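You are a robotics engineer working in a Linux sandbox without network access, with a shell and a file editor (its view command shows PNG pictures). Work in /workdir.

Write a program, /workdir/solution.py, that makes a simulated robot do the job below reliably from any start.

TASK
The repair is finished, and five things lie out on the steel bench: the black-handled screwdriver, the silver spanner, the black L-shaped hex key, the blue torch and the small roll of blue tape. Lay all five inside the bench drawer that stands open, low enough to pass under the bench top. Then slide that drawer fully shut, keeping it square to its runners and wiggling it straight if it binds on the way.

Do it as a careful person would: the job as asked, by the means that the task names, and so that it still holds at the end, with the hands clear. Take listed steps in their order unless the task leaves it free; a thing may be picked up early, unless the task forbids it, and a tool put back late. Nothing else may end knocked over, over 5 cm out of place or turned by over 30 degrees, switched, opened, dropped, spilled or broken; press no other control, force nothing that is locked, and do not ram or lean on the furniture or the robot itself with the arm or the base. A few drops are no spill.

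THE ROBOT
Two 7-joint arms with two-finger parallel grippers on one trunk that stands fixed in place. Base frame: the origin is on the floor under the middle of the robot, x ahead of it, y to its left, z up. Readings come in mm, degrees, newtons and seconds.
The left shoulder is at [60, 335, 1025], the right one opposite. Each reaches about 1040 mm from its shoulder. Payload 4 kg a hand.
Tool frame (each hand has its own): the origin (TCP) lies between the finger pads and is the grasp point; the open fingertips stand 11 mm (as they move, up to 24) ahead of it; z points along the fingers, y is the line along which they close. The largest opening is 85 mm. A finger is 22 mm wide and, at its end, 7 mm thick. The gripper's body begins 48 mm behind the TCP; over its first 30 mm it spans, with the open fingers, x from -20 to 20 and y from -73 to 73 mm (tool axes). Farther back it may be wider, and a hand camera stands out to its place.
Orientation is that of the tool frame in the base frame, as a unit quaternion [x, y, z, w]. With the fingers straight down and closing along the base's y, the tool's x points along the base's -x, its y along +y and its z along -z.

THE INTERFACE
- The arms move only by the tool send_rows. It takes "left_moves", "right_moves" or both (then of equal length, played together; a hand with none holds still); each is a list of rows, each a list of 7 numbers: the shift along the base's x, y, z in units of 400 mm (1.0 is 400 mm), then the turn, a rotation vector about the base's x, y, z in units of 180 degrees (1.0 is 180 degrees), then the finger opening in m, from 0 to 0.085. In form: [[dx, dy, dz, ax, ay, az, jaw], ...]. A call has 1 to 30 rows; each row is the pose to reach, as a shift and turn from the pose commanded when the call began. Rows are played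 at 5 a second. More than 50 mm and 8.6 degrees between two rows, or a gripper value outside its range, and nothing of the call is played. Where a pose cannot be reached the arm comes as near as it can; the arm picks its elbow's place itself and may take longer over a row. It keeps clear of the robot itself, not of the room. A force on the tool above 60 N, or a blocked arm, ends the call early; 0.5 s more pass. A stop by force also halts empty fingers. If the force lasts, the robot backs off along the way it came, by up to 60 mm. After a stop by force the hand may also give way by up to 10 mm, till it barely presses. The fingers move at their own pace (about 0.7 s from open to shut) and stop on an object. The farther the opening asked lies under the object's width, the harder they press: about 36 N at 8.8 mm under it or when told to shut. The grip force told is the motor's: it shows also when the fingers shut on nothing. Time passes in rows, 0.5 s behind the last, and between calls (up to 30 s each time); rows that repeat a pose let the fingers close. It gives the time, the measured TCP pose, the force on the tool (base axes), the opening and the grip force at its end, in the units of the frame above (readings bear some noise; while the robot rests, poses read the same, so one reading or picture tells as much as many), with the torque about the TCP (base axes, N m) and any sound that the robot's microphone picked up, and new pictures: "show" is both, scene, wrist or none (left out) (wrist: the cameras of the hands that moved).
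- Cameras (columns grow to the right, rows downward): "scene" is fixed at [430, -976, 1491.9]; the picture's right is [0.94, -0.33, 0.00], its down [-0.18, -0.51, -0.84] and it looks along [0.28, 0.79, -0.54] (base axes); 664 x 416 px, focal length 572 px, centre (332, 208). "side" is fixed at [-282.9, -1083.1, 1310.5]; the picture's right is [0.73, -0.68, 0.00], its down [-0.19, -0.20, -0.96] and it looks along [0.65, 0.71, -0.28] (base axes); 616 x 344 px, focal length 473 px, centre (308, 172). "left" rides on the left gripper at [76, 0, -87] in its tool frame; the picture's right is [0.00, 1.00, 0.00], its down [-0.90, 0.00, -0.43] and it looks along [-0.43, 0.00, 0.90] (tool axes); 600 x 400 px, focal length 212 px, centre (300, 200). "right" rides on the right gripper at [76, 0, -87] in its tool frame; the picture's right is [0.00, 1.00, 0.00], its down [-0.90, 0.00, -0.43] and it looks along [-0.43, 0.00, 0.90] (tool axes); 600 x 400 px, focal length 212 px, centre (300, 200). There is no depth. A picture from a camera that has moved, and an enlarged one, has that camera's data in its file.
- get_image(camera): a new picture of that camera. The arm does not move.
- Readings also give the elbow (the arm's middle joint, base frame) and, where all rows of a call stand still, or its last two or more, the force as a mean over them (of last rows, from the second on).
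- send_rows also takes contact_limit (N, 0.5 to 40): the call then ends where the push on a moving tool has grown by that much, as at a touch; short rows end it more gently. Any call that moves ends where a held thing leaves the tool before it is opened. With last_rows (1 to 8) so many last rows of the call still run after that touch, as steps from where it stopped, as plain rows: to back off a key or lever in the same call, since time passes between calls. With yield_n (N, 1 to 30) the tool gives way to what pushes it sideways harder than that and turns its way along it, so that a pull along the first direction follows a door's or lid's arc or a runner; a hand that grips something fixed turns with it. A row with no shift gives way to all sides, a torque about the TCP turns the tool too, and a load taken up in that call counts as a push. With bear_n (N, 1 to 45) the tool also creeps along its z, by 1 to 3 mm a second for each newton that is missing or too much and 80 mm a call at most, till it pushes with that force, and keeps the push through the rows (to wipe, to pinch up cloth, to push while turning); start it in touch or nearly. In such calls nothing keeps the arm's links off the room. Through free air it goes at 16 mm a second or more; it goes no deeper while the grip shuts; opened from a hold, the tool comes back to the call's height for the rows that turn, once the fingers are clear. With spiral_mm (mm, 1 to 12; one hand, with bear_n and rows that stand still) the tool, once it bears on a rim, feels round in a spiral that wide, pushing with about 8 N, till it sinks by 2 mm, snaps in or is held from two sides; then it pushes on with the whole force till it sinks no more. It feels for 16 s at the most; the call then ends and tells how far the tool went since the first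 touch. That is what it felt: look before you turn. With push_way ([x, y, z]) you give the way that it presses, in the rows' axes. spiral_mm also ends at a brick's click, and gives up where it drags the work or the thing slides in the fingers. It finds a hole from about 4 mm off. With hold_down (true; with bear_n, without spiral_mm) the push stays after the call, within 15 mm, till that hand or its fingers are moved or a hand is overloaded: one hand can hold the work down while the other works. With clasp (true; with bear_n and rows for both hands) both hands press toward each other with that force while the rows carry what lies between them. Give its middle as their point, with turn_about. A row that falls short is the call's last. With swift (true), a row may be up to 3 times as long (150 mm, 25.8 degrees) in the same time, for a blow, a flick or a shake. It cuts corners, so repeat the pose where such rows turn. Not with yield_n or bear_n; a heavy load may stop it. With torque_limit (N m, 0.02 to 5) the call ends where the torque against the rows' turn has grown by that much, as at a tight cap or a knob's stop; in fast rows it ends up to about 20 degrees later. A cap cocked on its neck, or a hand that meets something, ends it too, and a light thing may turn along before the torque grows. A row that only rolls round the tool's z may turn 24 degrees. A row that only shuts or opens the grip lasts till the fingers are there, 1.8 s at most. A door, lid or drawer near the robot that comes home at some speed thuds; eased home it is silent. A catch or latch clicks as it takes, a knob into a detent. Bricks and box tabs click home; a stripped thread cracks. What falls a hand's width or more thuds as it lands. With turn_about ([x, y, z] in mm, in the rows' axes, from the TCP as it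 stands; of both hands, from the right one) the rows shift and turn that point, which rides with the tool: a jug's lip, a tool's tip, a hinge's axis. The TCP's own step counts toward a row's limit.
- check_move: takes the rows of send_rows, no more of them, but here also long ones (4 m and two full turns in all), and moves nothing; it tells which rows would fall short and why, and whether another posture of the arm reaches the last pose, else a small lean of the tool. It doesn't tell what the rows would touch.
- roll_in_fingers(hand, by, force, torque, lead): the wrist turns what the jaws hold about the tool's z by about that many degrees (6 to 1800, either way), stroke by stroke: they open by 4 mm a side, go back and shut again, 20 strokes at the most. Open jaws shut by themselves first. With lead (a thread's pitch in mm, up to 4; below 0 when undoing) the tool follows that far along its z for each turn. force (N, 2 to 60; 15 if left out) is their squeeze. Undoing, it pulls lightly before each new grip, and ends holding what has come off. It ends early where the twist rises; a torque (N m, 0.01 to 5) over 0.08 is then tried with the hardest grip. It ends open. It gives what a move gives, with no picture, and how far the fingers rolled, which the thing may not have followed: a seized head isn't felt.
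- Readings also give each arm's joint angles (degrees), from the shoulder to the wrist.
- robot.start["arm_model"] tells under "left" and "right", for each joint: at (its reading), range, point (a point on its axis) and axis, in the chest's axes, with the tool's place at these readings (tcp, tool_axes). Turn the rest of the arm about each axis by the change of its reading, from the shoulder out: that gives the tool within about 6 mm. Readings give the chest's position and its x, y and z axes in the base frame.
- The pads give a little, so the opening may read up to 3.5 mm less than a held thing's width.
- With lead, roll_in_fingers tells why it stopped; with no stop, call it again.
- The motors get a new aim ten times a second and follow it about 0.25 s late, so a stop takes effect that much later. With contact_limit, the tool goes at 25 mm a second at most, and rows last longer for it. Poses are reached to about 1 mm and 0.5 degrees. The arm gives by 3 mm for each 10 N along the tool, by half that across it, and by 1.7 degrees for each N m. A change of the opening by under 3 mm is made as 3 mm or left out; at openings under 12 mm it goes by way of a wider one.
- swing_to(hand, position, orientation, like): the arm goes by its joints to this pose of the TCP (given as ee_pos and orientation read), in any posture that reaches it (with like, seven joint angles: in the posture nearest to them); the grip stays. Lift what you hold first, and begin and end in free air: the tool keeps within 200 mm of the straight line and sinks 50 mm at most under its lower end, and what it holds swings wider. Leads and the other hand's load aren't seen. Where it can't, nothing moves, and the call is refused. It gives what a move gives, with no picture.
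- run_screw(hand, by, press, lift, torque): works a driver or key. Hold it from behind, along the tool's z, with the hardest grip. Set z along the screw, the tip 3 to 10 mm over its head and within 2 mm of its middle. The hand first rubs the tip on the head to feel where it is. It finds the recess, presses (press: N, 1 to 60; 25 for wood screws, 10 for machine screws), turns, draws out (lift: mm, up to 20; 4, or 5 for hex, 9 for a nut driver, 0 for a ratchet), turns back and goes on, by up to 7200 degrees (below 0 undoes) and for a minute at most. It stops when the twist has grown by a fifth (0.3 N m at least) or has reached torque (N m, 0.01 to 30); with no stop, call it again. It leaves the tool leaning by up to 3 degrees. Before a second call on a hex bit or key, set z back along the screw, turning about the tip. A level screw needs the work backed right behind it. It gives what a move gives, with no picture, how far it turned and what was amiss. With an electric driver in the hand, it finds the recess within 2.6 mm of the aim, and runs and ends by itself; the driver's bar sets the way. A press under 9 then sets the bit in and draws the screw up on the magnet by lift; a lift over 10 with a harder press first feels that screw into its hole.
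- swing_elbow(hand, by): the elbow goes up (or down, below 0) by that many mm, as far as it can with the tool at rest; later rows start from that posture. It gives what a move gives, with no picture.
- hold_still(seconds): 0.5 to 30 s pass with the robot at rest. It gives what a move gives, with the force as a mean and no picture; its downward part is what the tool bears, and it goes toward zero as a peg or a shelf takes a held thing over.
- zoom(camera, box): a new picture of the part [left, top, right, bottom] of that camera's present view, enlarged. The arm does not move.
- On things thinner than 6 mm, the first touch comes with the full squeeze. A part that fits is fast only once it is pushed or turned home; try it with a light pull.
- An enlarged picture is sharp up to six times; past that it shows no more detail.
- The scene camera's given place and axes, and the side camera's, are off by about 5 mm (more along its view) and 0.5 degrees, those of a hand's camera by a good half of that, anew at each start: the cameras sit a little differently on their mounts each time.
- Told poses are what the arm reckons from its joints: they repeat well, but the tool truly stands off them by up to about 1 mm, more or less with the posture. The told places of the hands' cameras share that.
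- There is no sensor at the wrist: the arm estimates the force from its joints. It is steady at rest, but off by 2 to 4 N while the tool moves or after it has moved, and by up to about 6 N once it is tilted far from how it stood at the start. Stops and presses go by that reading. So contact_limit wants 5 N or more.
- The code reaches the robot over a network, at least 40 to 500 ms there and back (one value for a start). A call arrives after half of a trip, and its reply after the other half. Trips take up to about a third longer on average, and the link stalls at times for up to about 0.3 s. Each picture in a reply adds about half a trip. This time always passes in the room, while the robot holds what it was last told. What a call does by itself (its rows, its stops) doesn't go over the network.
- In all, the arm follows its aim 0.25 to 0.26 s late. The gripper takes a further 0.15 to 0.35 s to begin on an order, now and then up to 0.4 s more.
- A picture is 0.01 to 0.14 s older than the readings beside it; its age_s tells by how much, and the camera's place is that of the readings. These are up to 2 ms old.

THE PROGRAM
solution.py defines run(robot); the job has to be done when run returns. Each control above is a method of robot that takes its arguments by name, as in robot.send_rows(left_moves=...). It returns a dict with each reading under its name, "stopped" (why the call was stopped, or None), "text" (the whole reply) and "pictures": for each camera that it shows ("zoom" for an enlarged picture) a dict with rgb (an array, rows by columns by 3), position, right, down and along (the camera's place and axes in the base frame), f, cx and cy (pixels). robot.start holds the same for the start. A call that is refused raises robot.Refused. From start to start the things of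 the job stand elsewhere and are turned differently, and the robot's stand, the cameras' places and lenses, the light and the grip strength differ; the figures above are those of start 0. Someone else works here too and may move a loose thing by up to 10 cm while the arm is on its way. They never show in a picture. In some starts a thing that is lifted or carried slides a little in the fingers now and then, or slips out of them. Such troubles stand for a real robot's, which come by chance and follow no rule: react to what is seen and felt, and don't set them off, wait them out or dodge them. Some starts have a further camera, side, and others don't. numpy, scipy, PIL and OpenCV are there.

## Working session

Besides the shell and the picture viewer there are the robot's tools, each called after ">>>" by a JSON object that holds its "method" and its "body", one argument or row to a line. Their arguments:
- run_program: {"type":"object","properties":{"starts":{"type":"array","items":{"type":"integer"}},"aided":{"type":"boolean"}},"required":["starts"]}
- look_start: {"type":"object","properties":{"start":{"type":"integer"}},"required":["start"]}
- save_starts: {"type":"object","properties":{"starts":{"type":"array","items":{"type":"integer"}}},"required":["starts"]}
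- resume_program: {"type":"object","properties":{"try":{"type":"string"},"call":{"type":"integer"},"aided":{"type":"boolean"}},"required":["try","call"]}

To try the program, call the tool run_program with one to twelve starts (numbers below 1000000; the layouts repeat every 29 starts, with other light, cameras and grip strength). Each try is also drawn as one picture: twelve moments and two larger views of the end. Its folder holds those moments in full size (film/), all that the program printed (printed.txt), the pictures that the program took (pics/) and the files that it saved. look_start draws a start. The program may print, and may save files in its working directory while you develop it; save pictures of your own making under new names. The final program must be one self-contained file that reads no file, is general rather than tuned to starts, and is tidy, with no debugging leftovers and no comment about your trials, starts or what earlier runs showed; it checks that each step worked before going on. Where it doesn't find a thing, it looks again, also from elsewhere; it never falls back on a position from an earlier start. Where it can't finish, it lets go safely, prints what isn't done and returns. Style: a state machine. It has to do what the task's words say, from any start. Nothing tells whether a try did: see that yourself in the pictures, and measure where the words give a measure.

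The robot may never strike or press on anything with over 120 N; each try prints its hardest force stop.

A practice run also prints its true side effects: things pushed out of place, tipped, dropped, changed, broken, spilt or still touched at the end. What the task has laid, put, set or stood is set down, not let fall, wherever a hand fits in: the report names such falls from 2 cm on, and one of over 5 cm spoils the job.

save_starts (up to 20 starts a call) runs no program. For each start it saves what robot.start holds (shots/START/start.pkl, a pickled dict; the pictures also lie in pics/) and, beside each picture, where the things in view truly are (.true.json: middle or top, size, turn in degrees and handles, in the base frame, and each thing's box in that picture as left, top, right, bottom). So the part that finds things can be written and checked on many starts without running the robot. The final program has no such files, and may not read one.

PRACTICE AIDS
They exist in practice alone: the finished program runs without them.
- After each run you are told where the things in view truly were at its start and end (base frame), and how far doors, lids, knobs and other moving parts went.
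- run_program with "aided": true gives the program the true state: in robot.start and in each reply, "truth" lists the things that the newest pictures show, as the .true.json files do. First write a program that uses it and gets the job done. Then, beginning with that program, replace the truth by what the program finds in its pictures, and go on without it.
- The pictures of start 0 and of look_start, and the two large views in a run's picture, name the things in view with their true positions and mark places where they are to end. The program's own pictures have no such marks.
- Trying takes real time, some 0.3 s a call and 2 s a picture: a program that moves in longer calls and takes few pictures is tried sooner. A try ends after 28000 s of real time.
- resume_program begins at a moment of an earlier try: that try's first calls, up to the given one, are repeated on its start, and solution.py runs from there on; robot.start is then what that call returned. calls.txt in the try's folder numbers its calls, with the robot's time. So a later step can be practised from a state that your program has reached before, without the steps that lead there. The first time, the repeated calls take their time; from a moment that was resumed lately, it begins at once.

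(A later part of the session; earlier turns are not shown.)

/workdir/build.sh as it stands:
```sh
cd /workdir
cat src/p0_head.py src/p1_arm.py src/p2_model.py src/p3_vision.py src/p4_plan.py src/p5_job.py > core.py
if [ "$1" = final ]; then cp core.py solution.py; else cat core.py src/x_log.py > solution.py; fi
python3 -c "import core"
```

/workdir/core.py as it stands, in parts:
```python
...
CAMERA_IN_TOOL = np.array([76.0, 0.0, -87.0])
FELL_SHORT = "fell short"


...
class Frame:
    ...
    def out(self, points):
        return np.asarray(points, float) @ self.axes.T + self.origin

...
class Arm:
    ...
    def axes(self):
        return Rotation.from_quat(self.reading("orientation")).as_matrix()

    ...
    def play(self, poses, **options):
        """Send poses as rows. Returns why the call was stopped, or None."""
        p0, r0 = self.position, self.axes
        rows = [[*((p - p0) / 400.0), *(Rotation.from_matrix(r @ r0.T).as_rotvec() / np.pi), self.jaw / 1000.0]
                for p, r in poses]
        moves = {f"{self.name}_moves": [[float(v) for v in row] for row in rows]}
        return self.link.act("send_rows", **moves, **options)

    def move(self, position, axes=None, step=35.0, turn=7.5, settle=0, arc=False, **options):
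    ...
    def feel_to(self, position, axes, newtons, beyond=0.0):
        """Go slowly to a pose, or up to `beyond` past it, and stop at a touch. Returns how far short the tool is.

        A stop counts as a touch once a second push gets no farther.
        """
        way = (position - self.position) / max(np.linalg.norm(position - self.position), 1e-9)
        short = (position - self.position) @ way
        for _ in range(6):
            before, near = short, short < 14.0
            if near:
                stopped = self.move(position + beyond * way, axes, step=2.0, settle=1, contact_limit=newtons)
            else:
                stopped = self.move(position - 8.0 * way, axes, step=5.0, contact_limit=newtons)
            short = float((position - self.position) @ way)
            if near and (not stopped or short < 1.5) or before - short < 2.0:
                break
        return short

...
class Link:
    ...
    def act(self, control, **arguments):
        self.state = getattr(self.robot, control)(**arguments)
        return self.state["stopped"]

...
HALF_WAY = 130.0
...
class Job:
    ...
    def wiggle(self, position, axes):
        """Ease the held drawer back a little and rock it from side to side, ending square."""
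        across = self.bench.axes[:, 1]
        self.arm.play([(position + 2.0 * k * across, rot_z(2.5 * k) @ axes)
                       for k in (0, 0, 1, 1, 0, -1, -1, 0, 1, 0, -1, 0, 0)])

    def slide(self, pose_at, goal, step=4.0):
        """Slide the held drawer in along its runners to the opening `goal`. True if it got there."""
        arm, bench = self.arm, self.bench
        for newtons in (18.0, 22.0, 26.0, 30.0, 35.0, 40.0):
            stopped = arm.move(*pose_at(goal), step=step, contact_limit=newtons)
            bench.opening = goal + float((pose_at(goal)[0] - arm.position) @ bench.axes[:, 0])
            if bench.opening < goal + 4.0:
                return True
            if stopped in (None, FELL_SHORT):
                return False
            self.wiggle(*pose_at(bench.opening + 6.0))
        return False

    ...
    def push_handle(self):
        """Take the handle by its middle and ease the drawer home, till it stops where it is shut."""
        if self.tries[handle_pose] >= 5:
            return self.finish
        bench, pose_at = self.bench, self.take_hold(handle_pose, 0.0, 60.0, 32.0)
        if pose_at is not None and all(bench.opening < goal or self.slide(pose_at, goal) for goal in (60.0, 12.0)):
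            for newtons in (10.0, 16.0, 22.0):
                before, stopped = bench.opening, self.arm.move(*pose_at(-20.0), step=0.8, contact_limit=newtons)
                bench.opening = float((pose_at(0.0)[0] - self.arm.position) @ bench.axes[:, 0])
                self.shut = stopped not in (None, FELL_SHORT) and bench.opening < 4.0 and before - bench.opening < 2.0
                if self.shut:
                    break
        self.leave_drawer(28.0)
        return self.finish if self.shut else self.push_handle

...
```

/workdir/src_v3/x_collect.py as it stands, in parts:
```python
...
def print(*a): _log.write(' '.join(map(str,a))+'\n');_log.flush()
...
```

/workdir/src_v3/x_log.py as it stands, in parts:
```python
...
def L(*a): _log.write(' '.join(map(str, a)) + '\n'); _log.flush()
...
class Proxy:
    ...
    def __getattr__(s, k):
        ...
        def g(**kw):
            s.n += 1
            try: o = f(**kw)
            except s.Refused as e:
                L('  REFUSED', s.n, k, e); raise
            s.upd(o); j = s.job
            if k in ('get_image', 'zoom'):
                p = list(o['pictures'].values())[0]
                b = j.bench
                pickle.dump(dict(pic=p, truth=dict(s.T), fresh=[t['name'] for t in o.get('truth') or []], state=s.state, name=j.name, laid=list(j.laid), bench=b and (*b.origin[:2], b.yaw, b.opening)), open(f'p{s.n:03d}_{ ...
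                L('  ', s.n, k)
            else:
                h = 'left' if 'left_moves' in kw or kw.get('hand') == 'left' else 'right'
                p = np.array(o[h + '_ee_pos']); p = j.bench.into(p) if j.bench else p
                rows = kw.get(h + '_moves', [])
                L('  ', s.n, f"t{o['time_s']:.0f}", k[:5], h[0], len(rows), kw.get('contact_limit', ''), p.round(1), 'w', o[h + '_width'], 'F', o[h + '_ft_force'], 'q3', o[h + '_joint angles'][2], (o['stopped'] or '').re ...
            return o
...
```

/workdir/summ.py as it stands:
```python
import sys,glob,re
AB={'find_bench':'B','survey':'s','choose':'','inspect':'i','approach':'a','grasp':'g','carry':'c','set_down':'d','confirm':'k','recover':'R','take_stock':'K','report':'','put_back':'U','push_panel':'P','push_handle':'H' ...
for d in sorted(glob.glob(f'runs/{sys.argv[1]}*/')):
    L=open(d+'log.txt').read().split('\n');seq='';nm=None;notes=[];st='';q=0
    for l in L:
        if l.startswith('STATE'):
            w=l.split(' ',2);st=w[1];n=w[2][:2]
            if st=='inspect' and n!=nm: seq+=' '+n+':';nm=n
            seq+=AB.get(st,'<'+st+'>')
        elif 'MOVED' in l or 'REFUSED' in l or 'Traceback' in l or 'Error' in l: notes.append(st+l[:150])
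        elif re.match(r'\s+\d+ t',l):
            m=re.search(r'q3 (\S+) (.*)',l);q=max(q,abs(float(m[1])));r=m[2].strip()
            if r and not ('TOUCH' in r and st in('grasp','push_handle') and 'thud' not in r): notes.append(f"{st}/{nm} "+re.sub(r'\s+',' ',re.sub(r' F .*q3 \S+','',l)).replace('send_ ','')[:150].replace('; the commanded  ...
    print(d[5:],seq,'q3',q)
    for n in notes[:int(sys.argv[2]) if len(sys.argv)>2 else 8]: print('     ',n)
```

```bash
cd /workdir && python3 - <<'E'
p='src/p1_arm.py'; s=open(p).read()
s=s.replace('''FELL_SHORT = "fell short"
''','''FELL_SHORT, SLIPPED = "fell short", "left the tool"
''')
s=s.replace('''        return self.link.act("send_rows", **moves, **options)
''','''        stopped = self.link.act("send_rows", **moves, **options)
        if stopped and SLIPPED in stopped:
            # The fingers are still closing; their width then tells whether anything is left between them.
            self.link.act("hold_still", seconds=1.0)
            return SLIPPED
        return stopped
''')
s=s.replace('''            if near and (not stopped or short < 1.5) or before - short < 2.0:
                break''','''            if near and (not stopped or short < 1.5) or before - short < 2.0 or stopped == SLIPPED:
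                break''')
open(p,'w').write(s)
p='src/p5_job.py'; s=open(p).read()
s=s.replace('''            if bench.opening < goal + 4.0:
                return True
            if stopped in (None, FELL_SHORT):
                return False''','''            if bench.opening < goal + 8.0:
                return True
            if stopped in (None, FELL_SHORT, SLIPPED):
                return False''')
s=s.replace('''                self.shut = stopped not in (None, FELL_SHORT) and bench.opening < 4.0 and before - bench.opening < 2.0
''','''                felt = stopped not in (None, FELL_SHORT, SLIPPED)
                self.shut = felt and bench.opening < 4.0 and before - bench.opening < 2.0
''')
s=s.replace("self.tries[handle_pose] >= 5","self.tries[handle_pose] >= 8")
open(p,'w').write(s)
p='src/x_log.py'; s=open(p).read()
s=s.replace("h = 'left' if 'left_moves' in kw or kw.get('hand') == 'left' else 'right'","h = 'left' if 'left_moves' in kw or kw.get('hand') == 'left' else j.arm.name if k == 'hold_still' else 'right'")
open(p,'w').write(s)
E
cat > src/x_bind.py <<'E'

_pp = panel_pose
def panel_pose(bench, side, opening):
    p, a = _pp(bench, side, opening)
    return p + 185.0 * bench.axes[:, 1], a
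class Dev4(Dev):
    def survey(s): return s.push_panel
    def slide(s, pose_at, goal, step=4.0):
        r = super().slide(pose_at, goal, step)
        if goal in (HALF_WAY, 60.0):
            L('WIGGLE'); s.wiggle(*pose_at(s.bench.opening + 6.0)); r = super().slide(pose_at, goal, step)
        return r
def run(robot):
    r = Proxy(robot); j = Dev4(r); r.job = j
    j.run()
E
sh build.sh; cat core.py src/x_log.py src/x_bind.py > solution.py
```

```text
(no output)
```

>>> {"method": "run_program", "body": {
  "starts": [4,19],
  "aided": true
}}

```text
start 4: the program ran to its end; ended at 99 s after 39 calls; force stops 0; side effects: none; picture: runs/036_start4/film.png
truly, at the start (base frame, mm): hex key middle [589.0, -316.0, 803.0], turned 6.0 degrees; inside of the right bench drawer top [520.0, 2.0, 639.0], turned -90.0 degrees; cross screwdriver middle [610.0, 353.0, 815.0], turned 124.0 degrees; spanner middle [620.0, -17.0, 804.0], turned -150.0 degrees; insulating tape middle [765.0, 22.0, 809.0], turned 127.0 degrees; torch middle [809.0, -194.0, 822.0], turned 172.0 degrees; right bench drawer middle [418.0, 2.0, 673.0], slid to 260.0 (shut 0.0, open 340.0)
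truly, at the end (base frame, mm): hex key middle [589.0, -316.0, 803.0], turned 6.0 degrees; cross screwdriver middle [610.0, 353.0, 815.0], turned 124.0 degrees; spanner middle [620.0, -17.0, 804.0], turned -150.0 degrees; insulating tape middle [765.0, 22.0, 809.0], turned 127.0 degrees; torch middle [809.0, -194.0, 822.0], turned 172.0 degrees; right bench drawer middle [678.0, 2.0, 673.0], slid to 0.2 (shut 0.0, open 340.0)
truly, parts that move: right bench drawer slides from 0 (shut) to 340 (open) mm: 260 at the start, 0 to 260 on the way, 0.2 at the end
Not done: the screwdriver is not in the drawer; the spanner is not in the drawer; the hex key is not in the drawer; the tape is not in the drawer; the torch is not in the drawer.

start 19: the program ran to its end; ended at 119 s after 41 calls; force stops 0; side effects: none; picture: runs/036_start19/film.png
truly, at the start (base frame, mm): hex key middle [696.0, -17.0, 803.0], turned -94.0 degrees; inside of the right bench drawer top [520.0, 102.0, 639.0], turned -90.0 degrees; cross screwdriver middle [644.0, 521.0, 815.0], turned -60.0 degrees; spanner middle [595.0, 129.0, 804.0], turned -72.0 degrees; insulating tape middle [856.0, 362.0, 809.0], turned 76.0 degrees; torch middle [721.0, -143.0, 822.0], turned 148.0 degrees; right bench drawer middle [418.0, 102.0, 673.0], slid to 260.0 (shut 0.0, open 340.0)
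truly, at the end (base frame, mm): hex key middle [696.0, -17.0, 803.0], turned -94.0 degrees; cross screwdriver middle [644.0, 521.0, 815.0], turned -60.0 degrees; spanner middle [595.0, 129.0, 804.0], turned -72.0 degrees; insulating tape middle [856.0, 362.0, 809.0], turned 76.0 degrees; torch middle [721.0, -143.0, 822.0], turned 148.0 degrees; right bench drawer middle [678.0, 102.0, 673.0], slid to 0.0 (shut 0.0, open 340.0)
truly, parts that move: right bench drawer slides from 0 (shut) to 340 (open) mm: 260 at the start, 0 to 260 on the way, 0 at the end
Not done: the screwdriver is not in the drawer; the spanner is not in the drawer; the hex key is not in the drawer; the tape is not in the drawer; the torch is not in the drawer.
```

```bash
cd /workdir && for d in 036_start4 036_start19; do awk '/STATE push_panel/{f=1} f' runs/$d/log.txt | sed 's/send_//; s/  */ /g; s/ q3 [-0-9.]*//' | cut -c1-130; done
```

```text
STATE push_panel 
 9 t26 l 7 [-214.2 185.6 904.3] w 55.2 F [-0.6, 1.3, -0.9] 
 10 t27 l 6 [-214.5 184.7 800.2] w 55.2 F [-0.3, 0.6, 0.9] 
 11 t30 l 11 10.0 [-212.9 184.7 748.6] w 55.2 F [-0.6, 0.2, -1.3] 
 12 t32 l 6 10.0 [-214.4 184.9 739.8] w 55.2 F [-0.6, 1.3, -0.1] 
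 13 t34 l 3 [-214.9 184.9 740. ] w 24.1 F [-0.5, 0.7, 1.0] 
 14 t38 l 16 18.0 [-152.1 184.6 740.1] w 24.1 F [-4.2, -0.9, 3.0] 
 15 t42 l 16 18.0 [-86.9 183.9 739.9] w 24.1 F [-4.7, -2.2, 1.6] 
WIGGLE
 16 t45 l 13 [-89.4 184.4 740.1] w 24.1 F [1.7, -1.6, -0.5] 
 17 t45 l 1 18.0 [-89.4 184.4 740.1] w 24.1 F [-1.8, -2.9, 1.3] 
 18 t48 l 3 [-89.4 184.5 740.1] w 44.9 F [-0.9, 1.4, -0.5] 
 19 t50 l 6 [-88.8 187.3 804.8] w 44.9 F [-3.2, 0.2, -1.1] 
 20 t51 l 3 [-88.8 187.3 905.1] w 44.9 F [-0.7, 1.1, -0.2] 
STATE push_panel 
STATE push_handle 
 21 t53 l 7 [-175.4 -0.4 904.7] w 31.6 F [0.9, 1.2, 0.6] 
 22 t56 l 8 [-176.7 0.9 748.3] w 31.6 F [-0.7, 2.8, -1.2] 
 23 t59 l 11 10.0 [-145. -0.3 706.2] w 31.6 F [0.3, 2.4, 0.9] 
 24 t60 l 5 10.0 [-142. 0.5 700.2] w 31.6 F [0.3, 0.9, -0.8] 
 25 t62 l 3 [-141. 0.6 701.1] w 9.6 F [2.0, 0.2, 2.2] 
 26 t66 l 18 18.0 [-74.9 -0.5 697.4] w 9.6 F [-3.9, 0.9, 4.4] 
WIGGLE
 27 t69 l 13 [-77.1 -0.3 697.7] w 9.6 F [3.9, 4.0, 4.7] 
 28 t70 l 2 18.0 [-74.6 -0.6 697.3] w 9.6 F [-3.6, 2.4, 6.3] 
 29 t73 l 13 18.0 [-23.9 -1.1 697.3] w 9.6 F [-3.6, 0.4, 6.6] 
 30 t77 l 14 10.0 [-13.8 -0.9 697.2] w 9.6 F [-2.5, -0.9, 4.7] 
 31 t80 l 14 10.0 [ -8.7 -1. 697.1] w 9.6 F [0.5, 1.5, 1.9] row 11 (left hand): TOUCH 
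 32 t82 l 11 16.0 [ -8.4 -1. 697. ] w 9.6 F [-14.2, 3.3, 5.7] 
 33 t84 l 11 16.0 [ -8.6 -1. 696.9] w 9.6 F [-1.5, 0.1, 1.0] row 3 (left hand): TOUCH 
 34 t85 l 3 [ -7.3 0.5 697.3] w 28.3 F [0.8, 1.6, 1.3] 
 35 t87 l 6 [-61.5 0.2 734. ] w 28.3 F [1.5, 2.0, -1.3] 
 36 t89 l 5 [-61.4 -0.3 905.6] w 28.3 F [3.2, 2.5, -1.0] 
STATE finish 
 37 t91 l 8 [-61.5 -0.1 905.2] w 28.3 F [-2.2, 1.2, -0.5] 
 38 t96 l 14 [ 28.5 432.5 974.7] w 28.3 F [-1.9, -0.6, -0.9] 
 39 t99 l 14 [-248.4 748.9 1044.7] w 28.3 F [0.1, 1.3, -0.5] 
STATE report 
STATE push_panel 
 9 t27 l 12 [ -42.8 369.3 1016.9] w 85.2 F [1.3, -1.6, -1.7] 
 10 t30 l 11 [-256.9 649.9 1045.1] w 85.2 F [-0.7, -0.2, -0.6] 
 11 t34 r 16 [ 53.7 -603.8 996. ] w 55.2 F [-1.2, 0.1, -0.2] 
 12 t38 r 15 [ 88.3 -180.4 950.5] w 55.2 F [-0.1, 0.1, 0.2] 
 13 t41 r 15 [-216.3 185.7 905.1] w 55.2 F [0.7, 0.1, -0.3] 
 14 t43 r 6 [-215.9 184.4 800. ] w 55.2 F [-0.5, -0.2, 0.1] 
 15 t46 r 11 10.0 [-216.1 185. 747.8] w 55.2 F [-0.1, -0.2, -0.1] 
 16 t48 r 5 10.0 [-216.1 185.2 740.7] w 55.2 F [-0.1, 0.3, 0.3] 
 17 t50 r 3 [-218.9 185.3 741. ] w 24.0 F [-3.9, -0.5, 1.7] 
 18 t54 r 17 18.0 [-149.3 185.5 740.9] w 24.0 F [-4.3, -0.4, 1.7] 
 19 t58 r 16 18.0 [-87.4 185.5 740.8] w 24.0 F [-3.8, 1.5, 2.9] 
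WIGGLE
 20 t62 r 13 [-91.4 185.2 740.8] w 24.0 F [0.9, 0.8, 2.9] 
 21 t63 r 2 18.0 [-90.2 185.4 740.8] w 24.0 F [-3.2, 1.1, 4.8] 
 22 t65 r 3 [-90.1 185.4 740.8] w 44.8 F [0.1, 0.3, 0.5] 
 23 t67 r 6 [-87.7 183.8 802.3] w 44.8 F [-0.7, 0.1, -0.4] 
 24 t69 r 4 [-99.5 163.9 905.7] w 44.8 F [0.1, -0.6, -0.6] 
STATE push_panel 
STATE push_handle 
 25 t71 r 6 [-176.3 -0.1 905.1] w 31.6 F [-0.2, 1.1, 1.3] 
 26 t74 r 8 [-176.3 0.4 748.1] w 31.6 F [0.5, 0.9, 0.7] 
 27 t77 r 11 10.0 [-146.9 0.3 706.9] w 31.6 F [-1.3, 0.2, 0.2] 
 28 t79 r 6 10.0 [-142.1 -0.8 699.9] w 31.6 F [-1.1, 0.7, -0.2] 
 29 t80 r 3 [-140.3 -0.7 701.4] w 10.0 F [1.0, 1.4, 4.0] 
 30 t85 r 18 18.0 [-75.5 -0.6 697.4] w 9.6 F [-2.5, -2.3, 6.0] 
WIGGLE
 31 t88 r 13 [-78. -0.4 697.4] w 10.0 F [0.4, -0.5, 6.3] 
 32 t90 r 2 18.0 [-74.2 -0.4 697.2] w 9.6 F [-4.6, -2.3, 7.1] 
 33 t93 r 13 18.0 [-23.1 -0.4 697.2] w 9.6 F [-4.0, -4.7, 7.7] 
 34 t98 r 20 10.0 [-12.5 -0.1 697.1] w 9.6 F [-1.3, 0.2, 1.2] row 20 (right hand): TOUCH 
 35 t101 r 13 16.0 [-12.4 -0.1 697. ] w 9.6 F [-2.0, -0.2, 0.8] row 13 (right hand): TOUCH 
 36 t103 r 3 [-12.4 -0.2 697. ] w 28.4 F [-1.3, 0.4, 0.8] 
 37 t105 r 6 [-65.4 -0.7 733.9] w 28.4 F [0.9, 0.4, 0.4] 
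 38 t107 r 5 [-65.1 -1.8 905.9] w 28.4 F [-0.5, 0.5, -0.1] 
STATE finish 
 39 t110 r 8 [-65.9 -0.3 905.4] w 28.4 F [-0.5, 0.5, -0.1] 
 40 t114 r 17 [ 64.7 -511.8 974.9] w 28.4 F [-1.1, -0.1, 0.6] 
 41 t119 r 17 [-256.1 -854.4 1044.3] w 28.4 F [-0.5, -0.4, 1.3] 
STATE report 
```

```bash
cd /workdir && sh build.sh
```

```text
(no output)
```

>>> {"method": "run_program", "body": {
  "starts": [1035,1036,1037,1038,1039,1040,1041,1042,1043,1044,1045,1046]
}}

```text
start 1035: the program ran to its end; ended at 492 s after 206 calls; force stops 0; side effects: none; picture: runs/037_start1035/film.png
truly, at the start (base frame, mm): hex key middle [562.0, -278.0, 803.0], turned -148.0 degrees; inside of the right bench drawer top [470.0, -48.0, 639.0], turned -90.0 degrees; cross screwdriver middle [561.0, 182.0, 815.0], turned -157.0 degrees; spanner middle [487.0, -121.0, 804.0], turned -74.0 degrees; insulating tape middle [875.0, 114.0, 809.0], turned 146.0 degrees; torch middle [752.0, -55.0, 822.0], turned 166.0 degrees; right bench drawer middle [368.0, -48.0, 673.0], slid to 260.0 (shut 0.0, open 340.0)
truly, at the end (base frame, mm): hex key middle [656.0, 93.0, 642.0], turned -90.0 degrees; cross screwdriver middle [598.0, -132.0, 654.0], turned 89.0 degrees; spanner middle [644.0, -65.0, 643.0], turned -89.0 degrees; insulating tape middle [662.0, -191.0, 648.0], turned 179.0 degrees; torch middle [594.0, 71.0, 661.0], turned -90.0 degrees; right bench drawer middle [628.0, -48.0, 673.0], slid to 0.0 (shut 0.0, open 340.0)
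truly, parts that move: right bench drawer slides from 0 (shut) to 340 (open) mm: 260 at the start, 0 to 260 on the way, 0 at the end; left bench drawer slides from 0 (shut) to 340 (open) mm: 0 at the start, 0 to 0 on the way, 0 at the end
The tape slipped out of the fingers.
All five things are in the drawer and it is shut.

start 1036: the program ran to its end; ended at 472 s after 206 calls; force stops 0; side effects: none; picture: runs/037_start1036/film.png
truly, at the start (base frame, mm): hex key middle [875.0, -223.0, 803.0], turned -21.0 degrees; inside of the right bench drawer top [620.0, 2.0, 639.0], turned -90.0 degrees; cross screwdriver middle [853.0, 52.0, 815.0], turned 118.0 degrees; spanner middle [679.0, 68.0, 804.0], turned 6.0 degrees; insulating tape middle [864.0, 264.0, 809.0], turned -134.0 degrees; torch middle [720.0, -280.0, 822.0], turned 104.0 degrees; right bench drawer middle [518.0, 2.0, 673.0], slid to 260.0 (shut 0.0, open 340.0)
truly, at the end (base frame, mm): hex key middle [784.0, 56.0, 642.0], turned 89.0 degrees; cross screwdriver middle [744.0, 95.0, 654.0], turned 90.0 degrees; spanner middle [795.0, -102.0, 643.0], turned -89.0 degrees; insulating tape middle [805.0, 155.0, 648.0], turned -90.0 degrees; torch middle [745.0, -101.0, 661.0], turned -90.0 degrees; right bench drawer middle [778.0, 2.0, 673.0], slid to 0.0 (shut 0.0, open 340.0)
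truly, parts that move: right bench drawer slides from 0 (shut) to 340 (open) mm: 260 at the start, -0 to 260 on the way, 0 at the end
All five things are in the drawer and it is shut.

start 1037: the program ran to its end; ended at 429 s after 188 calls; force stops 0; side effects: none; picture: runs/037_start1037/film.png
truly, at the start (base frame, mm): hex key middle [678.0, -353.0, 803.0], turned -21.0 degrees; inside of the right bench drawer top [570.0, -48.0, 639.0], turned -90.0 degrees; cross screwdriver middle [605.0, 389.0, 815.0], turned 109.0 degrees; spanner middle [624.0, -154.0, 804.0], turned -129.0 degrees; insulating tape middle [977.0, 121.0, 809.0], turned 156.0 degrees; torch middle [797.0, -255.0, 822.0], turned 100.0 degrees; right bench drawer middle [468.0, -48.0, 673.0], slid to 260.0 (shut 0.0, open 340.0)
truly, at the end (base frame, mm): hex key middle [734.0, -190.0, 642.0], turned 90.0 degrees; cross screwdriver middle [693.0, -136.0, 654.0], turned 92.0 degrees; spanner middle [747.0, -34.0, 643.0], turned -89.0 degrees; insulating tape middle [743.0, 100.0, 648.0], turned 77.0 degrees; torch middle [687.0, 60.0, 661.0], turned -75.0 degrees; right bench drawer middle [728.0, -48.0, 673.0], slid to 0.0 (shut 0.0, open 340.0)
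truly, parts that move: right bench drawer slides from 0 (shut) to 340 (open) mm: 260 at the start, 0 to 260 on the way, 0 at the end; tare button slides from 0 (shut) to 2 (open) mm: -0 at the start, -0 to -0 on the way, -0 at the end; left bench drawer slides from 0 (shut) to 340 (open) mm: 0 at the start, 0 to 0 on the way, 0 at the end
All five things are in the drawer and it is shut.

start 1038: the program ran to its end; ended at 393 s after 171 calls; force stops 0; side effects: none; picture: runs/037_start1038/film.png
truly, at the start (base frame, mm): hex key middle [810.0, -380.0, 803.0], turned 2.0 degrees; inside of the right bench drawer top [570.0, -48.0, 639.0], turned -90.0 degrees; cross screwdriver middle [719.0, 244.0, 815.0], turned -32.0 degrees; spanner middle [591.0, -73.0, 804.0], turned 103.0 degrees; insulating tape middle [655.0, 96.0, 809.0], turned 24.0 degrees; torch middle [738.0, -68.0, 822.0], turned 143.0 degrees; right bench drawer middle [468.0, -48.0, 673.0], slid to 260.0 (shut 0.0, open 340.0)
truly, at the end (base frame, mm): hex key middle [761.0, -183.0, 642.0], turned -90.0 degrees; cross screwdriver middle [695.0, -145.0, 654.0], turned -93.0 degrees; spanner middle [742.0, 54.0, 643.0], turned 91.0 degrees; insulating tape middle [760.0, -91.0, 648.0], turned -84.0 degrees; torch middle [694.0, 57.0, 661.0], turned 90.0 degrees; right bench drawer middle [728.0, -48.0, 673.0], slid to 0.0 (shut 0.0, open 340.0)
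truly, parts that move: right bench drawer slides from 0 (shut) to 340 (open) mm: 260 at the start, -0 to 260 on the way, 0 at the end
All five things are in the drawer and it is shut.

start 1039: the program ran to its end; ended at 487 s after 220 calls; force stops 0; side effects: none; picture: runs/037_start1039/film.png
truly, at the start (base frame, mm): hex key middle [751.0, -185.0, 803.0], turned 172.0 degrees; inside of the right bench drawer top [470.0, -48.0, 639.0], turned -90.0 degrees; cross screwdriver middle [584.0, 286.0, 815.0], turned 54.0 degrees; spanner middle [507.0, -134.0, 804.0], turned 84.0 degrees; insulating tape middle [859.0, 185.0, 809.0], turned 170.0 degrees; torch middle [843.0, -4.0, 822.0], turned 151.0 degrees; right bench drawer middle [368.0, -48.0, 673.0], slid to 260.0 (shut 0.0, open 340.0)
truly, at the end (base frame, mm): hex key middle [662.0, -188.0, 642.0], turned -90.0 degrees; cross screwdriver middle [600.0, -142.0, 654.0], turned -89.0 degrees; spanner middle [645.0, -29.0, 643.0], turned 91.0 degrees; insulating tape middle [657.0, 105.0, 648.0], turned -129.0 degrees; torch middle [592.0, 65.0, 660.0], turned 87.0 degrees; right bench drawer middle [628.0, -48.0, 673.0], slid to -0.0 (shut 0.0, open 340.0)
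truly, parts that move: right bench drawer slides from 0 (shut) to 340 (open) mm: 260 at the start, -0 to 260 on the way, -0 at the end; tare button slides from 0 (shut) to 2 (open) mm: -0 at the start, -0 to -0 on the way, -0 at the end; left bench drawer slides from 0 (shut) to 340 (open) mm: 0 at the start, 0 to 0 on the way, 0 at the end
The hex key slipped out of the fingers.
The hex key slipped out of the fingers.
The torch slipped out of the fingers.
All five things are in the drawer and it is shut.

start 1040: the program ran to its end; ended at 426 s after 173 calls; force stops 0; side effects: tool hex key was dropped, not set down; picture: runs/037_start1040/film.png
truly, at the start (base frame, mm): hex key middle [754.0, -327.0, 803.0], turned 75.0 degrees; inside of the right bench drawer top [670.0, -48.0, 639.0], turned -90.0 degrees; cross screwdriver middle [796.0, 348.0, 815.0], turned 68.0 degrees; spanner middle [745.0, 141.0, 804.0], turned -99.0 degrees; insulating tape middle [831.0, -27.0, 809.0], turned -129.0 degrees; torch middle [1020.0, -180.0, 822.0], turned -178.0 degrees; right bench drawer middle [568.0, -48.0, 673.0], slid to 260.0 (shut 0.0, open 340.0)
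truly, at the end (base frame, mm): hex key middle [844.0, -132.0, 642.0], turned -48.0 degrees; cross screwdriver middle [798.0, 38.0, 654.0], turned -90.0 degrees; spanner middle [845.0, 50.0, 643.0], turned -89.0 degrees; insulating tape middle [851.0, -212.0, 648.0], turned 157.0 degrees; torch middle [786.0, -166.0, 661.0], turned 103.0 degrees; right bench drawer middle [828.0, -48.0, 673.0], slid to 0.0 (shut 0.0, open 340.0)
truly, parts that move: right bench drawer slides from 0 (shut) to 340 (open) mm: 260 at the start, -0 to 260 on the way, 0 at the end
The hex key slipped out of the fingers.
All five things are in the drawer and it is shut.

start 1041: the program ran to its end; ended at 436 s after 200 calls; force stops 0; side effects: none; picture: runs/037_start1041/film.png
truly, at the start (base frame, mm): hex key middle [811.0, -95.0, 803.0], turned 125.0 degrees; inside of the right bench drawer top [620.0, 2.0, 639.0], turned -90.0 degrees; cross screwdriver middle [769.0, 305.0, 815.0], turned 128.0 degrees; spanner middle [682.0, -257.0, 804.0], turned 38.0 degrees; insulating tape middle [866.0, 130.0, 809.0], turned 6.0 degrees; torch middle [956.0, -168.0, 822.0], turned 166.0 degrees; right bench drawer middle [518.0, 2.0, 673.0], slid to 260.0 (shut 0.0, open 340.0)
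truly, at the end (base frame, mm): hex key middle [809.0, 139.0, 642.0], turned -90.0 degrees; cross screwdriver middle [752.0, 101.0, 654.0], turned 87.0 degrees; spanner middle [795.0, -101.0, 643.0], turned 90.0 degrees; insulating tape middle [816.0, 38.0, 648.0], turned -42.0 degrees; torch middle [745.0, -101.0, 661.0], turned -90.0 degrees; right bench drawer middle [778.0, 2.0, 673.0], slid to 0.0 (shut 0.0, open 340.0)
truly, parts that move: right bench drawer slides from 0 (shut) to 340 (open) mm: 260 at the start, -0 to 260 on the way, 0 at the end
All five things are in the drawer and it is shut.

start 1042: the program ran to its end; ended at 334 s after 163 calls; force stops 0; side effects: none; picture: runs/037_start1042/film.png
truly, at the start (base frame, mm): hex key middle [456.0, -672.0, 803.0], turned 23.0 degrees; inside of the right bench drawer top [546.0, -472.0, 639.0], turned -135.0 degrees; cross screwdriver middle [848.0, -421.0, 815.0], turned -31.0 degrees; spanner middle [675.0, -664.0, 804.0], turned 178.0 degrees; insulating tape middle [582.0, -561.0, 809.0], turned -165.0 degrees; torch middle [546.0, -850.0, 822.0], turned -150.0 degrees; right bench drawer middle [474.0, -400.0, 673.0], slid to 260.0 (shut 0.0, open 340.0)
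truly, at the end (base frame, mm): hex key middle [759.0, -487.0, 642.0], turned 44.0 degrees; cross screwdriver middle [699.0, -495.0, 654.0], turned 47.0 degrees; spanner middle [597.0, -668.0, 643.0], turned -135.0 degrees; insulating tape middle [704.0, -581.0, 648.0], turned -45.0 degrees; torch middle [556.0, -638.0, 661.0], turned -136.0 degrees; right bench drawer middle [658.0, -584.0, 673.0], slid to 0.0 (shut 0.0, open 340.0)
truly, parts that move: right bench drawer slides from 0 (shut) to 340 (open) mm: 260 at the start, -0 to 260 on the way, 0 at the end
All five things are in the drawer and it is shut.

start 1043: the program ran to its end; ended at 376 s after 159 calls; force stops 0; side effects: none; picture: runs/037_start1043/film.png
truly, at the start (base frame, mm): hex key middle [565.0, -255.0, 803.0], turned -29.0 degrees; inside of the right bench drawer top [470.0, -48.0, 639.0], turned -90.0 degrees; cross screwdriver middle [518.0, 322.0, 815.0], turned -51.0 degrees; spanner middle [679.0, -100.0, 804.0], turned 72.0 degrees; insulating tape middle [564.0, 112.0, 809.0], turned 165.0 degrees; torch middle [759.0, -296.0, 822.0], turned -161.0 degrees; right bench drawer middle [368.0, -48.0, 673.0], slid to 260.0 (shut 0.0, open 340.0)
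truly, at the end (base frame, mm): hex key middle [635.0, -185.0, 642.0], turned 90.0 degrees; cross screwdriver middle [595.0, -143.0, 654.0], turned -89.0 degrees; spanner middle [648.0, -29.0, 643.0], turned 90.0 degrees; insulating tape middle [645.0, 98.0, 648.0], turned 29.0 degrees; torch middle [601.0, 55.0, 661.0], turned 104.0 degrees; right bench drawer middle [628.0, -48.0, 673.0], slid to 0.0 (shut 0.0, open 340.0)
truly, parts that move: right bench drawer slides from 0 (shut) to 340 (open) mm: 260 at the start, -0 to 260 on the way, 0 at the end
All five things are in the drawer and it is shut.

start 1044: the program ran to its end; ended at 476 s after 220 calls; force stops 0; side effects: none; picture: runs/037_start1044/film.png
truly, at the start (base frame, mm): hex key middle [772.0, -339.0, 803.0], turned 117.0 degrees; inside of the right bench drawer top [670.0, -48.0, 639.0], turned -90.0 degrees; cross screwdriver middle [900.0, 219.0, 815.0], turned -82.0 degrees; spanner middle [707.0, 35.0, 804.0], turned -60.0 degrees; insulating tape middle [752.0, 197.0, 809.0], turned 30.0 degrees; torch middle [969.0, -189.0, 822.0], turned 165.0 degrees; right bench drawer middle [568.0, -48.0, 673.0], slid to 260.0 (shut 0.0, open 340.0)
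truly, at the end (base frame, mm): hex key middle [861.0, -188.0, 642.0], turned -90.0 degrees; cross screwdriver middle [796.0, 37.0, 654.0], turned -89.0 degrees; spanner middle [848.0, -33.0, 643.0], turned -89.0 degrees; insulating tape middle [857.0, 89.0, 648.0], turned -105.0 degrees; torch middle [785.0, -150.0, 661.0], turned -89.0 degrees; right bench drawer middle [828.0, -48.0, 673.0], slid to 0.0 (shut 0.0, open 340.0)
truly, parts that move: right bench drawer slides from 0 (shut) to 340 (open) mm: 260 at the start, 0 to 260 on the way, 0 at the end; tare button slides from 0 (shut) to 2 (open) mm: -0 at the start, -0 to -0 on the way, -0 at the end
The screwdriver slipped out of the fingers.
All five things are in the drawer and it is shut.

start 1045: the program ran to its end; ended at 459 s after 213 calls; force stops 0; side effects: none; picture: runs/037_start1045/film.png
truly, at the start (base frame, mm): hex key middle [784.0, -236.0, 803.0], turned -94.0 degrees; inside of the right bench drawer top [520.0, 2.0, 639.0], turned -90.0 degrees; cross screwdriver middle [587.0, 334.0, 815.0], turned -3.0 degrees; spanner middle [614.0, -141.0, 804.0], turned 100.0 degrees; insulating tape middle [761.0, 239.0, 809.0], turned -5.0 degrees; torch middle [894.0, -96.0, 822.0], turned 15.0 degrees; right bench drawer middle [418.0, 2.0, 673.0], slid to 260.0 (shut 0.0, open 340.0)
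truly, at the end (base frame, mm): hex key middle [707.0, -132.0, 642.0], turned -91.0 degrees; cross screwdriver middle [595.0, -3.0, 654.0], turned -88.0 degrees; spanner middle [692.0, 26.0, 643.0], turned 91.0 degrees; insulating tape middle [700.0, 146.0, 648.0], turned -60.0 degrees; torch middle [640.0, -103.0, 661.0], turned 91.0 degrees; right bench drawer middle [678.0, 2.0, 673.0], slid to 0.9 (shut 0.0, open 340.0)
truly, parts that move: right bench drawer slides from 0 (shut) to 340 (open) mm: 260 at the start, -0 to 260 on the way, 0.9 at the end; tare button slides from 0 (shut) to 2 (open) mm: -0 at the start, -0 to -0 on the way, -0 at the end; left bench drawer slides from 0 (shut) to 340 (open) mm: 0 at the start, 0 to 0 on the way, 0 at the end
The tape slipped out of the fingers.
All five things are in the drawer and it is shut.

start 1046: the program ran to its end; ended at 442 s after 190 calls; force stops 0; side effects: none; picture: runs/037_start1046/film.png
truly, at the start (base frame, mm): hex key middle [669.0, -418.0, 803.0], turned -42.0 degrees; inside of the right bench drawer top [570.0, -148.0, 639.0], turned -90.0 degrees; cross screwdriver middle [803.0, 145.0, 815.0], turned 97.0 degrees; spanner middle [661.0, -183.0, 804.0], turned -87.0 degrees; insulating tape middle [812.0, -47.0, 809.0], turned -38.0 degrees; torch middle [930.0, -138.0, 822.0], turned 69.0 degrees; right bench drawer middle [468.0, -148.0, 673.0], slid to 260.0 (shut 0.0, open 340.0)
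truly, at the end (base frame, mm): hex key middle [715.0, -11.0, 642.0], turned 90.0 degrees; cross screwdriver middle [701.0, -237.0, 654.0], turned 89.0 degrees; spanner middle [745.0, -130.0, 643.0], turned -89.0 degrees; insulating tape middle [772.0, -292.0, 648.0], turned -171.0 degrees; torch middle [688.0, -34.0, 661.0], turned 104.0 degrees; right bench drawer middle [728.0, -148.0, 673.0], slid to 0.0 (shut 0.0, open 340.0)
truly, parts that move: right bench drawer slides from 0 (shut) to 340 (open) mm: 260 at the start, -0 to 260 on the way, 0 at the end; left bench drawer slides from 0 (shut) to 340 (open) mm: 0 at the start, 0 to 0 on the way, 0 at the end
All five things are in the drawer and it is shut.
```

```bash
cd /workdir && python3 summ.py 037 3 | cut -c1-170; awk '/STATE inspect hex/{f=1} f' runs/037_start1040/log.txt | sed 's/send_//; s/  */ /g; s/ q3 [-0-9.]*//' | cut -c1-170 | head -42
```

```text
037_start1035/ Bs sc:iagcdk sp:iagcdk he:iagiiagcdk ta:iagcRsiagcdk to:iagcdkKPPHF q3 65.2
      carry/ta  118 t273 l 10 [263.2 212.9 837.6] w 27.1 row 10 (left hand): the held thing left the tool 
037_start1036/ Bs sc:iagcdiagcdk sp:iagcdk he:iNi ta:iagcdk to:iagcdk he:iagcdiagcdkKPPHF q3 64.4
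      push_handle/he  198 t451 r 20 10.0 [-11.3 -0.1 696.3] w 9.7 row 20 (right hand): TOUCH thud
037_start1037/ Bs sc:iagcdk sp:iagcdk he:iagcdk ta:iagcdiagcdk to:iagcdkKPPHF q3 59.9
      set_down/to  151 t338 r 6 8.0 [-135.4 104.8 671.4] w 29.7 row 6 (right hand): TOUCH 
037_start1038/ Bs sc:iagcdk sp:iagcdk he:iNiagcdk ta:iagcdk to:iagcdkKPPHF q3 104.2
      push_handle/to  162 t368 l 20 10.0 [-10.2 -0.3 696.5] w 9.4 thud
      finish  REFUSED 171 swing_to it found no way there; nothing moved
037_start1039/ Bs sc:iagcdk sp:iagcdk he:iagcRsiagcRsiagcdk ta:iagcdk to:iagcRsiagcdkKPPHF q3 58.2
      carry/he  77 t182 r 12 [ 217.5 -121.1 839.1] w 0.0 row 5 (right hand): the held thing left the tool 
      carry/he  96 t216 r 11 [ -16.4 -140.8 838. ] w 0.0 row 8 (right hand): the held thing left the tool 
      carry/to  165 t363 r 17 [100.6 100.2 849.3] w 0.0 row 17 (right hand): the held thing left the tool 
037_start1040/ Bs sc:iagcdk sp:iagcdk he:iagcdRs ta:iagcdk to:iagcdiagcdkKPPHF q3 59.1
      set_down/he  77 t195 r 17 8.0 [ -74. -129.9 809.7] w 0.0 row 6 (right hand): the held thing left the tool thud
      push_handle/to  165 t404 r 20 10.0 [-10.1 -1.1 696.9] w 9.6 thud
037_start1041/ Bs sc:iagcdk sp:iagcdk he:iNiagcdk ta:iagcdiagcdk to:iagcdiagcdkKPPHF q3 68.8
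      set_down/sc  27 t69 l 16 8.0 [-122.3 46.8 682.6] w 30.3 row 16 (left hand): TOUCH 
      set_down/sc  28 t70 l 2 8.0 [-122.2 46.9 682.6] w 30.3 row 2 (left hand): TOUCH 
037_start1042/ Bs sc:iagcdk sp:iagcdk he:iagcdk ta:iagiiagcdk to:iagcdkKPPHF q3 70.0
037_start1043/ Bs sc:iagcdk sp:iagcdk he:iagcdk ta:iagcdk to:iagcdkKPPHF q3 43.5
037_start1044/ Bs sc:iagcRsiagcdk sp:iagcdk he:iagcdiagcdk ta:iagcdk to:iagcdiagcdkKPPHF q3 63.6
      carry/sc  32 t86 l 12 [ 99.2 362.6 847.9] w 0.0 row 11 (left hand): the held thing left the tool 
      set_down/ta  144 t315 l 6 8.0 [-64.7 137.9 667.1] w 60.0 row 5 (left hand): TOUCH 
      set_down/to  186 t398 r 17 8.0 [-128.1 -110.3 679.4] w 28.4 row 17 (right hand): TOUCH 
037_start1045/ Bs sc:iagcdk sp:iagcdk he:iagcdk ta:iagcRsiagcdk to:iagcdiagcdddkKPPHF q3 41.0
      carry/ta  105 t238 l 13 [101.4 128.4 843.6] w 0.0 row 13 (left hand): the held thing left the tool 
      set_down/to  168 t358 r 16 8.0 [-123. -106.6 683.1] w 28.4 row 16 (right hand): TOUCH 
      set_down/to  169 t359 r 3 8.0 [-123. -105.4 683.2] w 28.4 row 3 (right hand): TOUCH 
037_start1046/ Bs sc:iagcdk sp:iagcdk he:iagcdk ta:iagcdiagcdk to:iagcdiagcdkKPPHF q3 69.8
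STATE inspect hex key
 60 t159 l 16 [ -75.5 508.9 1015.6] w 84.8 F [-1.5, 1.8, 0.2] 
 61 t163 l 16 [-401.3 799.1 1044.8] w 84.8 F [-0.8, 0.9, 0.7] 
 62 t166 r 12 [-110.6 -594.6 991. ] w 85.2 F [0.0, 1.1, 0.9] 
 63 t170 r 11 [ 85.6 -308. 941.2] w 85.2 F [1.9, 2.1, -0.1] 
 64 get_image
 SEEN to 0.91 [ 368. -134.] | ta 0.84 [173. 17.] | he 0.96 [ 92. -281.] | sc* 0.83 [-120. 90.] | sp* 0.63 [-73. 101.] 
 GRIP right hold 8.0 turn 0.0 pitch 0 roll 0 open 30.0 firm True gap 99 pos [ 109.1 -277.1 824.3] place [ -88. -138. 642.] 90
STATE approach hex key
 65 t172 r 2 [ 104.7 -277.1 905.1] w 85.2 F [2.3, -0.9, 1.3] 
 66 t174 r 3 [ 108.7 -277.4 869.2] w 85.2 F [1.3, 0.6, 0.7] 
 67 get_image
 REFIT 0.96 [ 0.8 -0. ] -0.1
STATE grasp hex key
 68 t176 r 3 [ 108.7 -277.3 869.4] w 29.6 F [1.3, 0.5, 0.4] 
 69 t179 r 8 6.0 [ 108.9 -277.8 832.2] w 29.6 F [1.0, 1.7, 0.2] 
 70 t181 r 7 6.0 [ 109.4 -277.2 824.1] w 29.6 F [0.7, 1.3, 0.9] row 7 (right hand): TOUCH 
 71 t184 r 3 [ 109.8 -276.8 824.6] w 7.6 F [1.6, 1.6, 1.5] 
STATE carry hex key
 72 t185 r 2 [ 108.4 -277.3 837.2] w 7.6 F [1.4, 1.3, -0.4] 
 73 t186 r 2 [ 109.1 -260.7 838.7] w 7.6 F [0.6, 0.7, 0.7] 
 74 t189 r 9 [ 94.4 -130.8 838. ] w 7.6 F [3.0, -0.5, -0.8] 
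 75 t190 r 3 [ 93.7 -131.3 838.8] w 7.6 F [0.1, 3.5, -0.9] 
 76 t193 r 11 [ -73.7 -130.3 838.1] w 7.6 F [0.0, 1.5, 0.2] 
STATE set_down hex key
 77 t195 r 17 8.0 [ -74. -129.9 809.7] w 0.0 F [1.6, 2.2, 0.8] row 6 (right hand): the held thing left the tool thud
 78 t197 hold_ r 0 [ -74.3 -129.8 809.4] w 0.0 F [2.1, 0.6, 0.0] 
STATE recover hex key
 79 t199 r 3 [ -74.3 -129.8 809.4] w 16.8 F [2.0, 0.8, 0.1] 
 80 t201 r 4 [ -73.9 -129.7 849.3] w 16.8 F [0.7, 2.0, 0.0] 
 81 t202 r 2 [ -74.3 -130. 905.3] w 16.8 F [2.1, 0.4, 0.6] 
 82 t204 r 5 [ 42.5 -149.4 1006. ] w 85.2 F [0.4, 0.8, 0.4] 
 83 get_image
 84 t208 r 7 [-110.3 -10.5 986.3] w 85.2 F [2.3, 0.9, -1.2] 
 85 get_image
 SEEN to 0.76 [ 376. -135.] | ta 0.84 [173. 17.] | sc* 0.95 [-122. 88.] | sp* 0.68 [-75. 96.] | he* 0.96 [-76. -83.] 
STATE survey hex key
 SEEN to 0.76 [ 376. -135.] | ta 0.84 [173. 17.] | sc* 0.95 [-122. 88.] | sp* 0.68 [-75. 96.] | he* 0.96 [-76. -83.] 
STATE choose hex key
STATE inspect tape
 86 t213 r 11 [112. -3.7 942.7] w 85.2 F [-0.4, 0.4, -0.1] 
 87 get_image
```

```bash
cd /workdir && awk '/STATE push_handle/{f=1} f' runs/037_start1045/log.txt | sed 's/send_//; s/  */ /g; s/ q3 [-0-9.]*//' | cut -c1-170 | head -22; ls runs/037_start1040; cat runs/037_start1040/printed.txt
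```

```text
STATE push_handle torch
 197 t419 r 5 [-172.1 0.3 904.5] w 31.6 F [1.5, 0.2, -1.4] 
 198 t421 r 8 [-173.4 0.2 748.6] w 31.6 F [1.0, -0.7, 0.0] 
 199 t424 r 11 10.0 [-143.2 -0.2 706.7] w 31.6 F [-1.2, -0.8, 2.2] 
 200 t426 r 6 10.0 [-138. 0.4 700.6] w 31.6 F [-1.0, -0.4, 1.0] 
 201 t427 r 3 [-137.4 0.4 700.7] w 9.9 F [0.7, -0.2, 0.9] 
 202 t431 r 17 18.0 [-75.4 0.8 696.8] w 9.6 F [-3.5, 0.6, 2.0] 
 203 t434 r 13 18.0 [-23.6 0.9 696.4] w 9.9 F [-4.8, 0.8, 3.6] 
 204 t439 r 20 10.0 [ -8.8 1. 696.5] w 9.9 F [-3.9, 1.6, 3.7] 
 205 t441 r 20 10.0 [ -8.7 1. 696.5] w 9.6 F [0.9, -1.2, 1.6] row 7 (right hand): TOUCH 
 206 t444 r 11 16.0 [ -8.6 1. 696.5] w 9.6 F [-13.5, -3.1, 5.9] 
 207 t445 r 11 16.0 [ -8.1 1. 695.7] w 9.6 F [-0.3, 2.8, 1.9] row 2 (right hand): TOUCH 
 208 t446 r 3 [ -7.7 -0.3 696.6] w 28.4 F [0.3, -0.2, -0.2] 
 209 t448 r 6 [-61.7 0.3 733.8] w 28.4 F [0.6, -2.0, 0.2] 
 210 t450 r 5 [-61.6 0.1 905.7] w 28.4 F [-0.3, -0.9, -1.6] 
STATE finish torch
 211 t452 r 8 [-61.1 1.2 905.3] w 28.4 F [0.0, 0.0, -0.2] 
 212 t456 r 14 [ 29.6 -439. 975.4] w 28.4 F [-0.1, -0.2, 0.1] 
 213 t459 r 14 [-250.9 -755.8 1044.9] w 28.4 F [1.0, -1.2, -0.9] 
STATE report torch
calls.txt
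film
film.png
log.txt
p004_find_bench.pkl
p007_find_bench.pkl
p013_survey.pkl
p018_inspect.pkl
p021_approach.pkl
p038_confirm.pkl
p040_inspect.pkl
p043_approach.pkl
p059_confirm.pkl
p064_inspect.pkl
p067_approach.pkl
p083_recover.pkl
p085_recover.pkl
p087_inspect.pkl
p090_approach.pkl
p106_confirm.pkl
p108_inspect.pkl
p111_approach.pkl
p125_inspect.pkl
p128_approach.pkl
p145_confirm.pkl
p147_take_stock.pkl
pics
printed.txt
solution.py
The hex key slipped out of the fingers.
All five things are in the drawer and it is shut.
```

```bash
cd /workdir && cat > e21.py <<'E'
import glob,re,sys
from collections import Counter
lifts=Counter();slips=Counter()
for d in sorted(glob.glob('runs/0[23]*/log.txt')):
    if d[5:8] not in sys.argv[1:]: continue
    st=nm='';t0=0;out=[];w0=0;F=0;z=0
    for l in open(d):
        if l.startswith('STATE'):
            w=l.split();st=w[1];nm=' '.join(w[2:])[:2]
            if st=='carry': lifts[nm]+=1;t0=t;w0=wd;z0=z;F0=F
        m=re.match(r'\s+\d+ t(\d+) .*?\[\s*(\S+)\s+(\S+)\s+(\S+)\s*\] w (\S+) F \[(.*?)\]',l)
        if m:
            t=int(m[1]);wd=float(m[5]);z=float(m[4]);F=m[6].split(',')[2]
            if 'left the tool' in l and st in('carry','set_down'):
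                slips[nm]+=1;out.append(f"{nm} +{t-t0}s w{w0} z{z0} F{F0} @{float(m[2]):.0f},{z:.0f}")
    if out: print(d[5:-8],' | '.join(out))
print(lifts,slips)
E
python3 e21.py 028 029 030 031 032 034 035 037
```

```text
029_start17 sc +4s w33.3 z828.3 F 0.9 @139,873
029_start20 he +5s w7.6 z824.7 F 8.7 @100,839
030_start1005 sc +5s w33.5 z826.0 F 1.9 @103,860 | he +4s w7.5 z824.2 F 5.2 @86,838 | he +2s w7.2 z824.3 F 7.9 @100,838
030_start1006 ta +4s w60.8 z824.0 F 1.0 @276,838
030_start1007 ta +7s w60.3 z823.7 F -0.4 @41,837 | ta +16s w61.5 z821.2 F 0.2 @-66,770 | he +2s w7.5 z825.2 F 4.8 @115,836 | he +5s w7.5 z825.1 F 4.5 @77,839 | he +2s w7.5 z825.5 F 1.2 @72,838
030_start1010 sc +5s w33.7 z825.8 F -0.7 @98,859
030_start1012 he +5s w7.6 z824.2 F 4.6 @31,838
031_start1010 sc +3s w33.7 z825.9 F -0.4 @96,860 | sc +5s w33.3 z826.3 F -0.1 @99,859
031_start1015 he +10s w7.7 z824.8 F 5.1 @96,839
031_start1016 he +3s w7.6 z824.4 F 6.7 @165,837 | ta +4s w60.8 z822.8 F 1.3 @176,845 | ta +7s w61.9 z821.3 F -0.7 @101,843
032_start1012 sp +3s w13.6 z824.2 F 5.3 @100,858 | to +2s w29.2 z836.9 F -0.6 @340,856
034_start9 he +2s w7.6 z825.3 F 0.1 @100,839
035_start1023 sp +13s w13.5 z824.1 F 5.0 @-76,720
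035_start1029 sp +12s w13.9 z825.0 F 4.3 @-74,766 | he +19s w7.6 z824.8 F 5.1 @-74,690
035_start1030 sc +1s w32.3 z833.5 F 0.0 @278,849
035_start1034 sc +3s w33.1 z826.5 F -1.0 @106,859 | sc +1s w33.5 z825.2 F -1.2 @98,860 | ta +13s w60.1 z821.4 F 0.8 @-60,836
037_start1035 ta +4s w60.5 z824.0 F -0.7 @263,838
037_start1039 he +3s w7.6 z824.8 F 3.0 @218,839 | he +11s w7.6 z825.0 F 1.9 @-16,838 | to +6s w28.3 z834.5 F 0.9 @101,849
037_start1040 he +11s w7.6 z824.6 F 1.5 @-74,810
037_start1044 sc +4s w27.2 z834.1 F 3.3 @99,848
037_start1045 ta +8s w60.9 z822.4 F 0.0 @101,844
Counter({'he': 103, 'to': 103, 'ta': 91, 'sc': 83, 'sp': 66}) Counter({'he': 14, 'sc': 9, 'ta': 8, 'sp': 3, 'to': 2})
```

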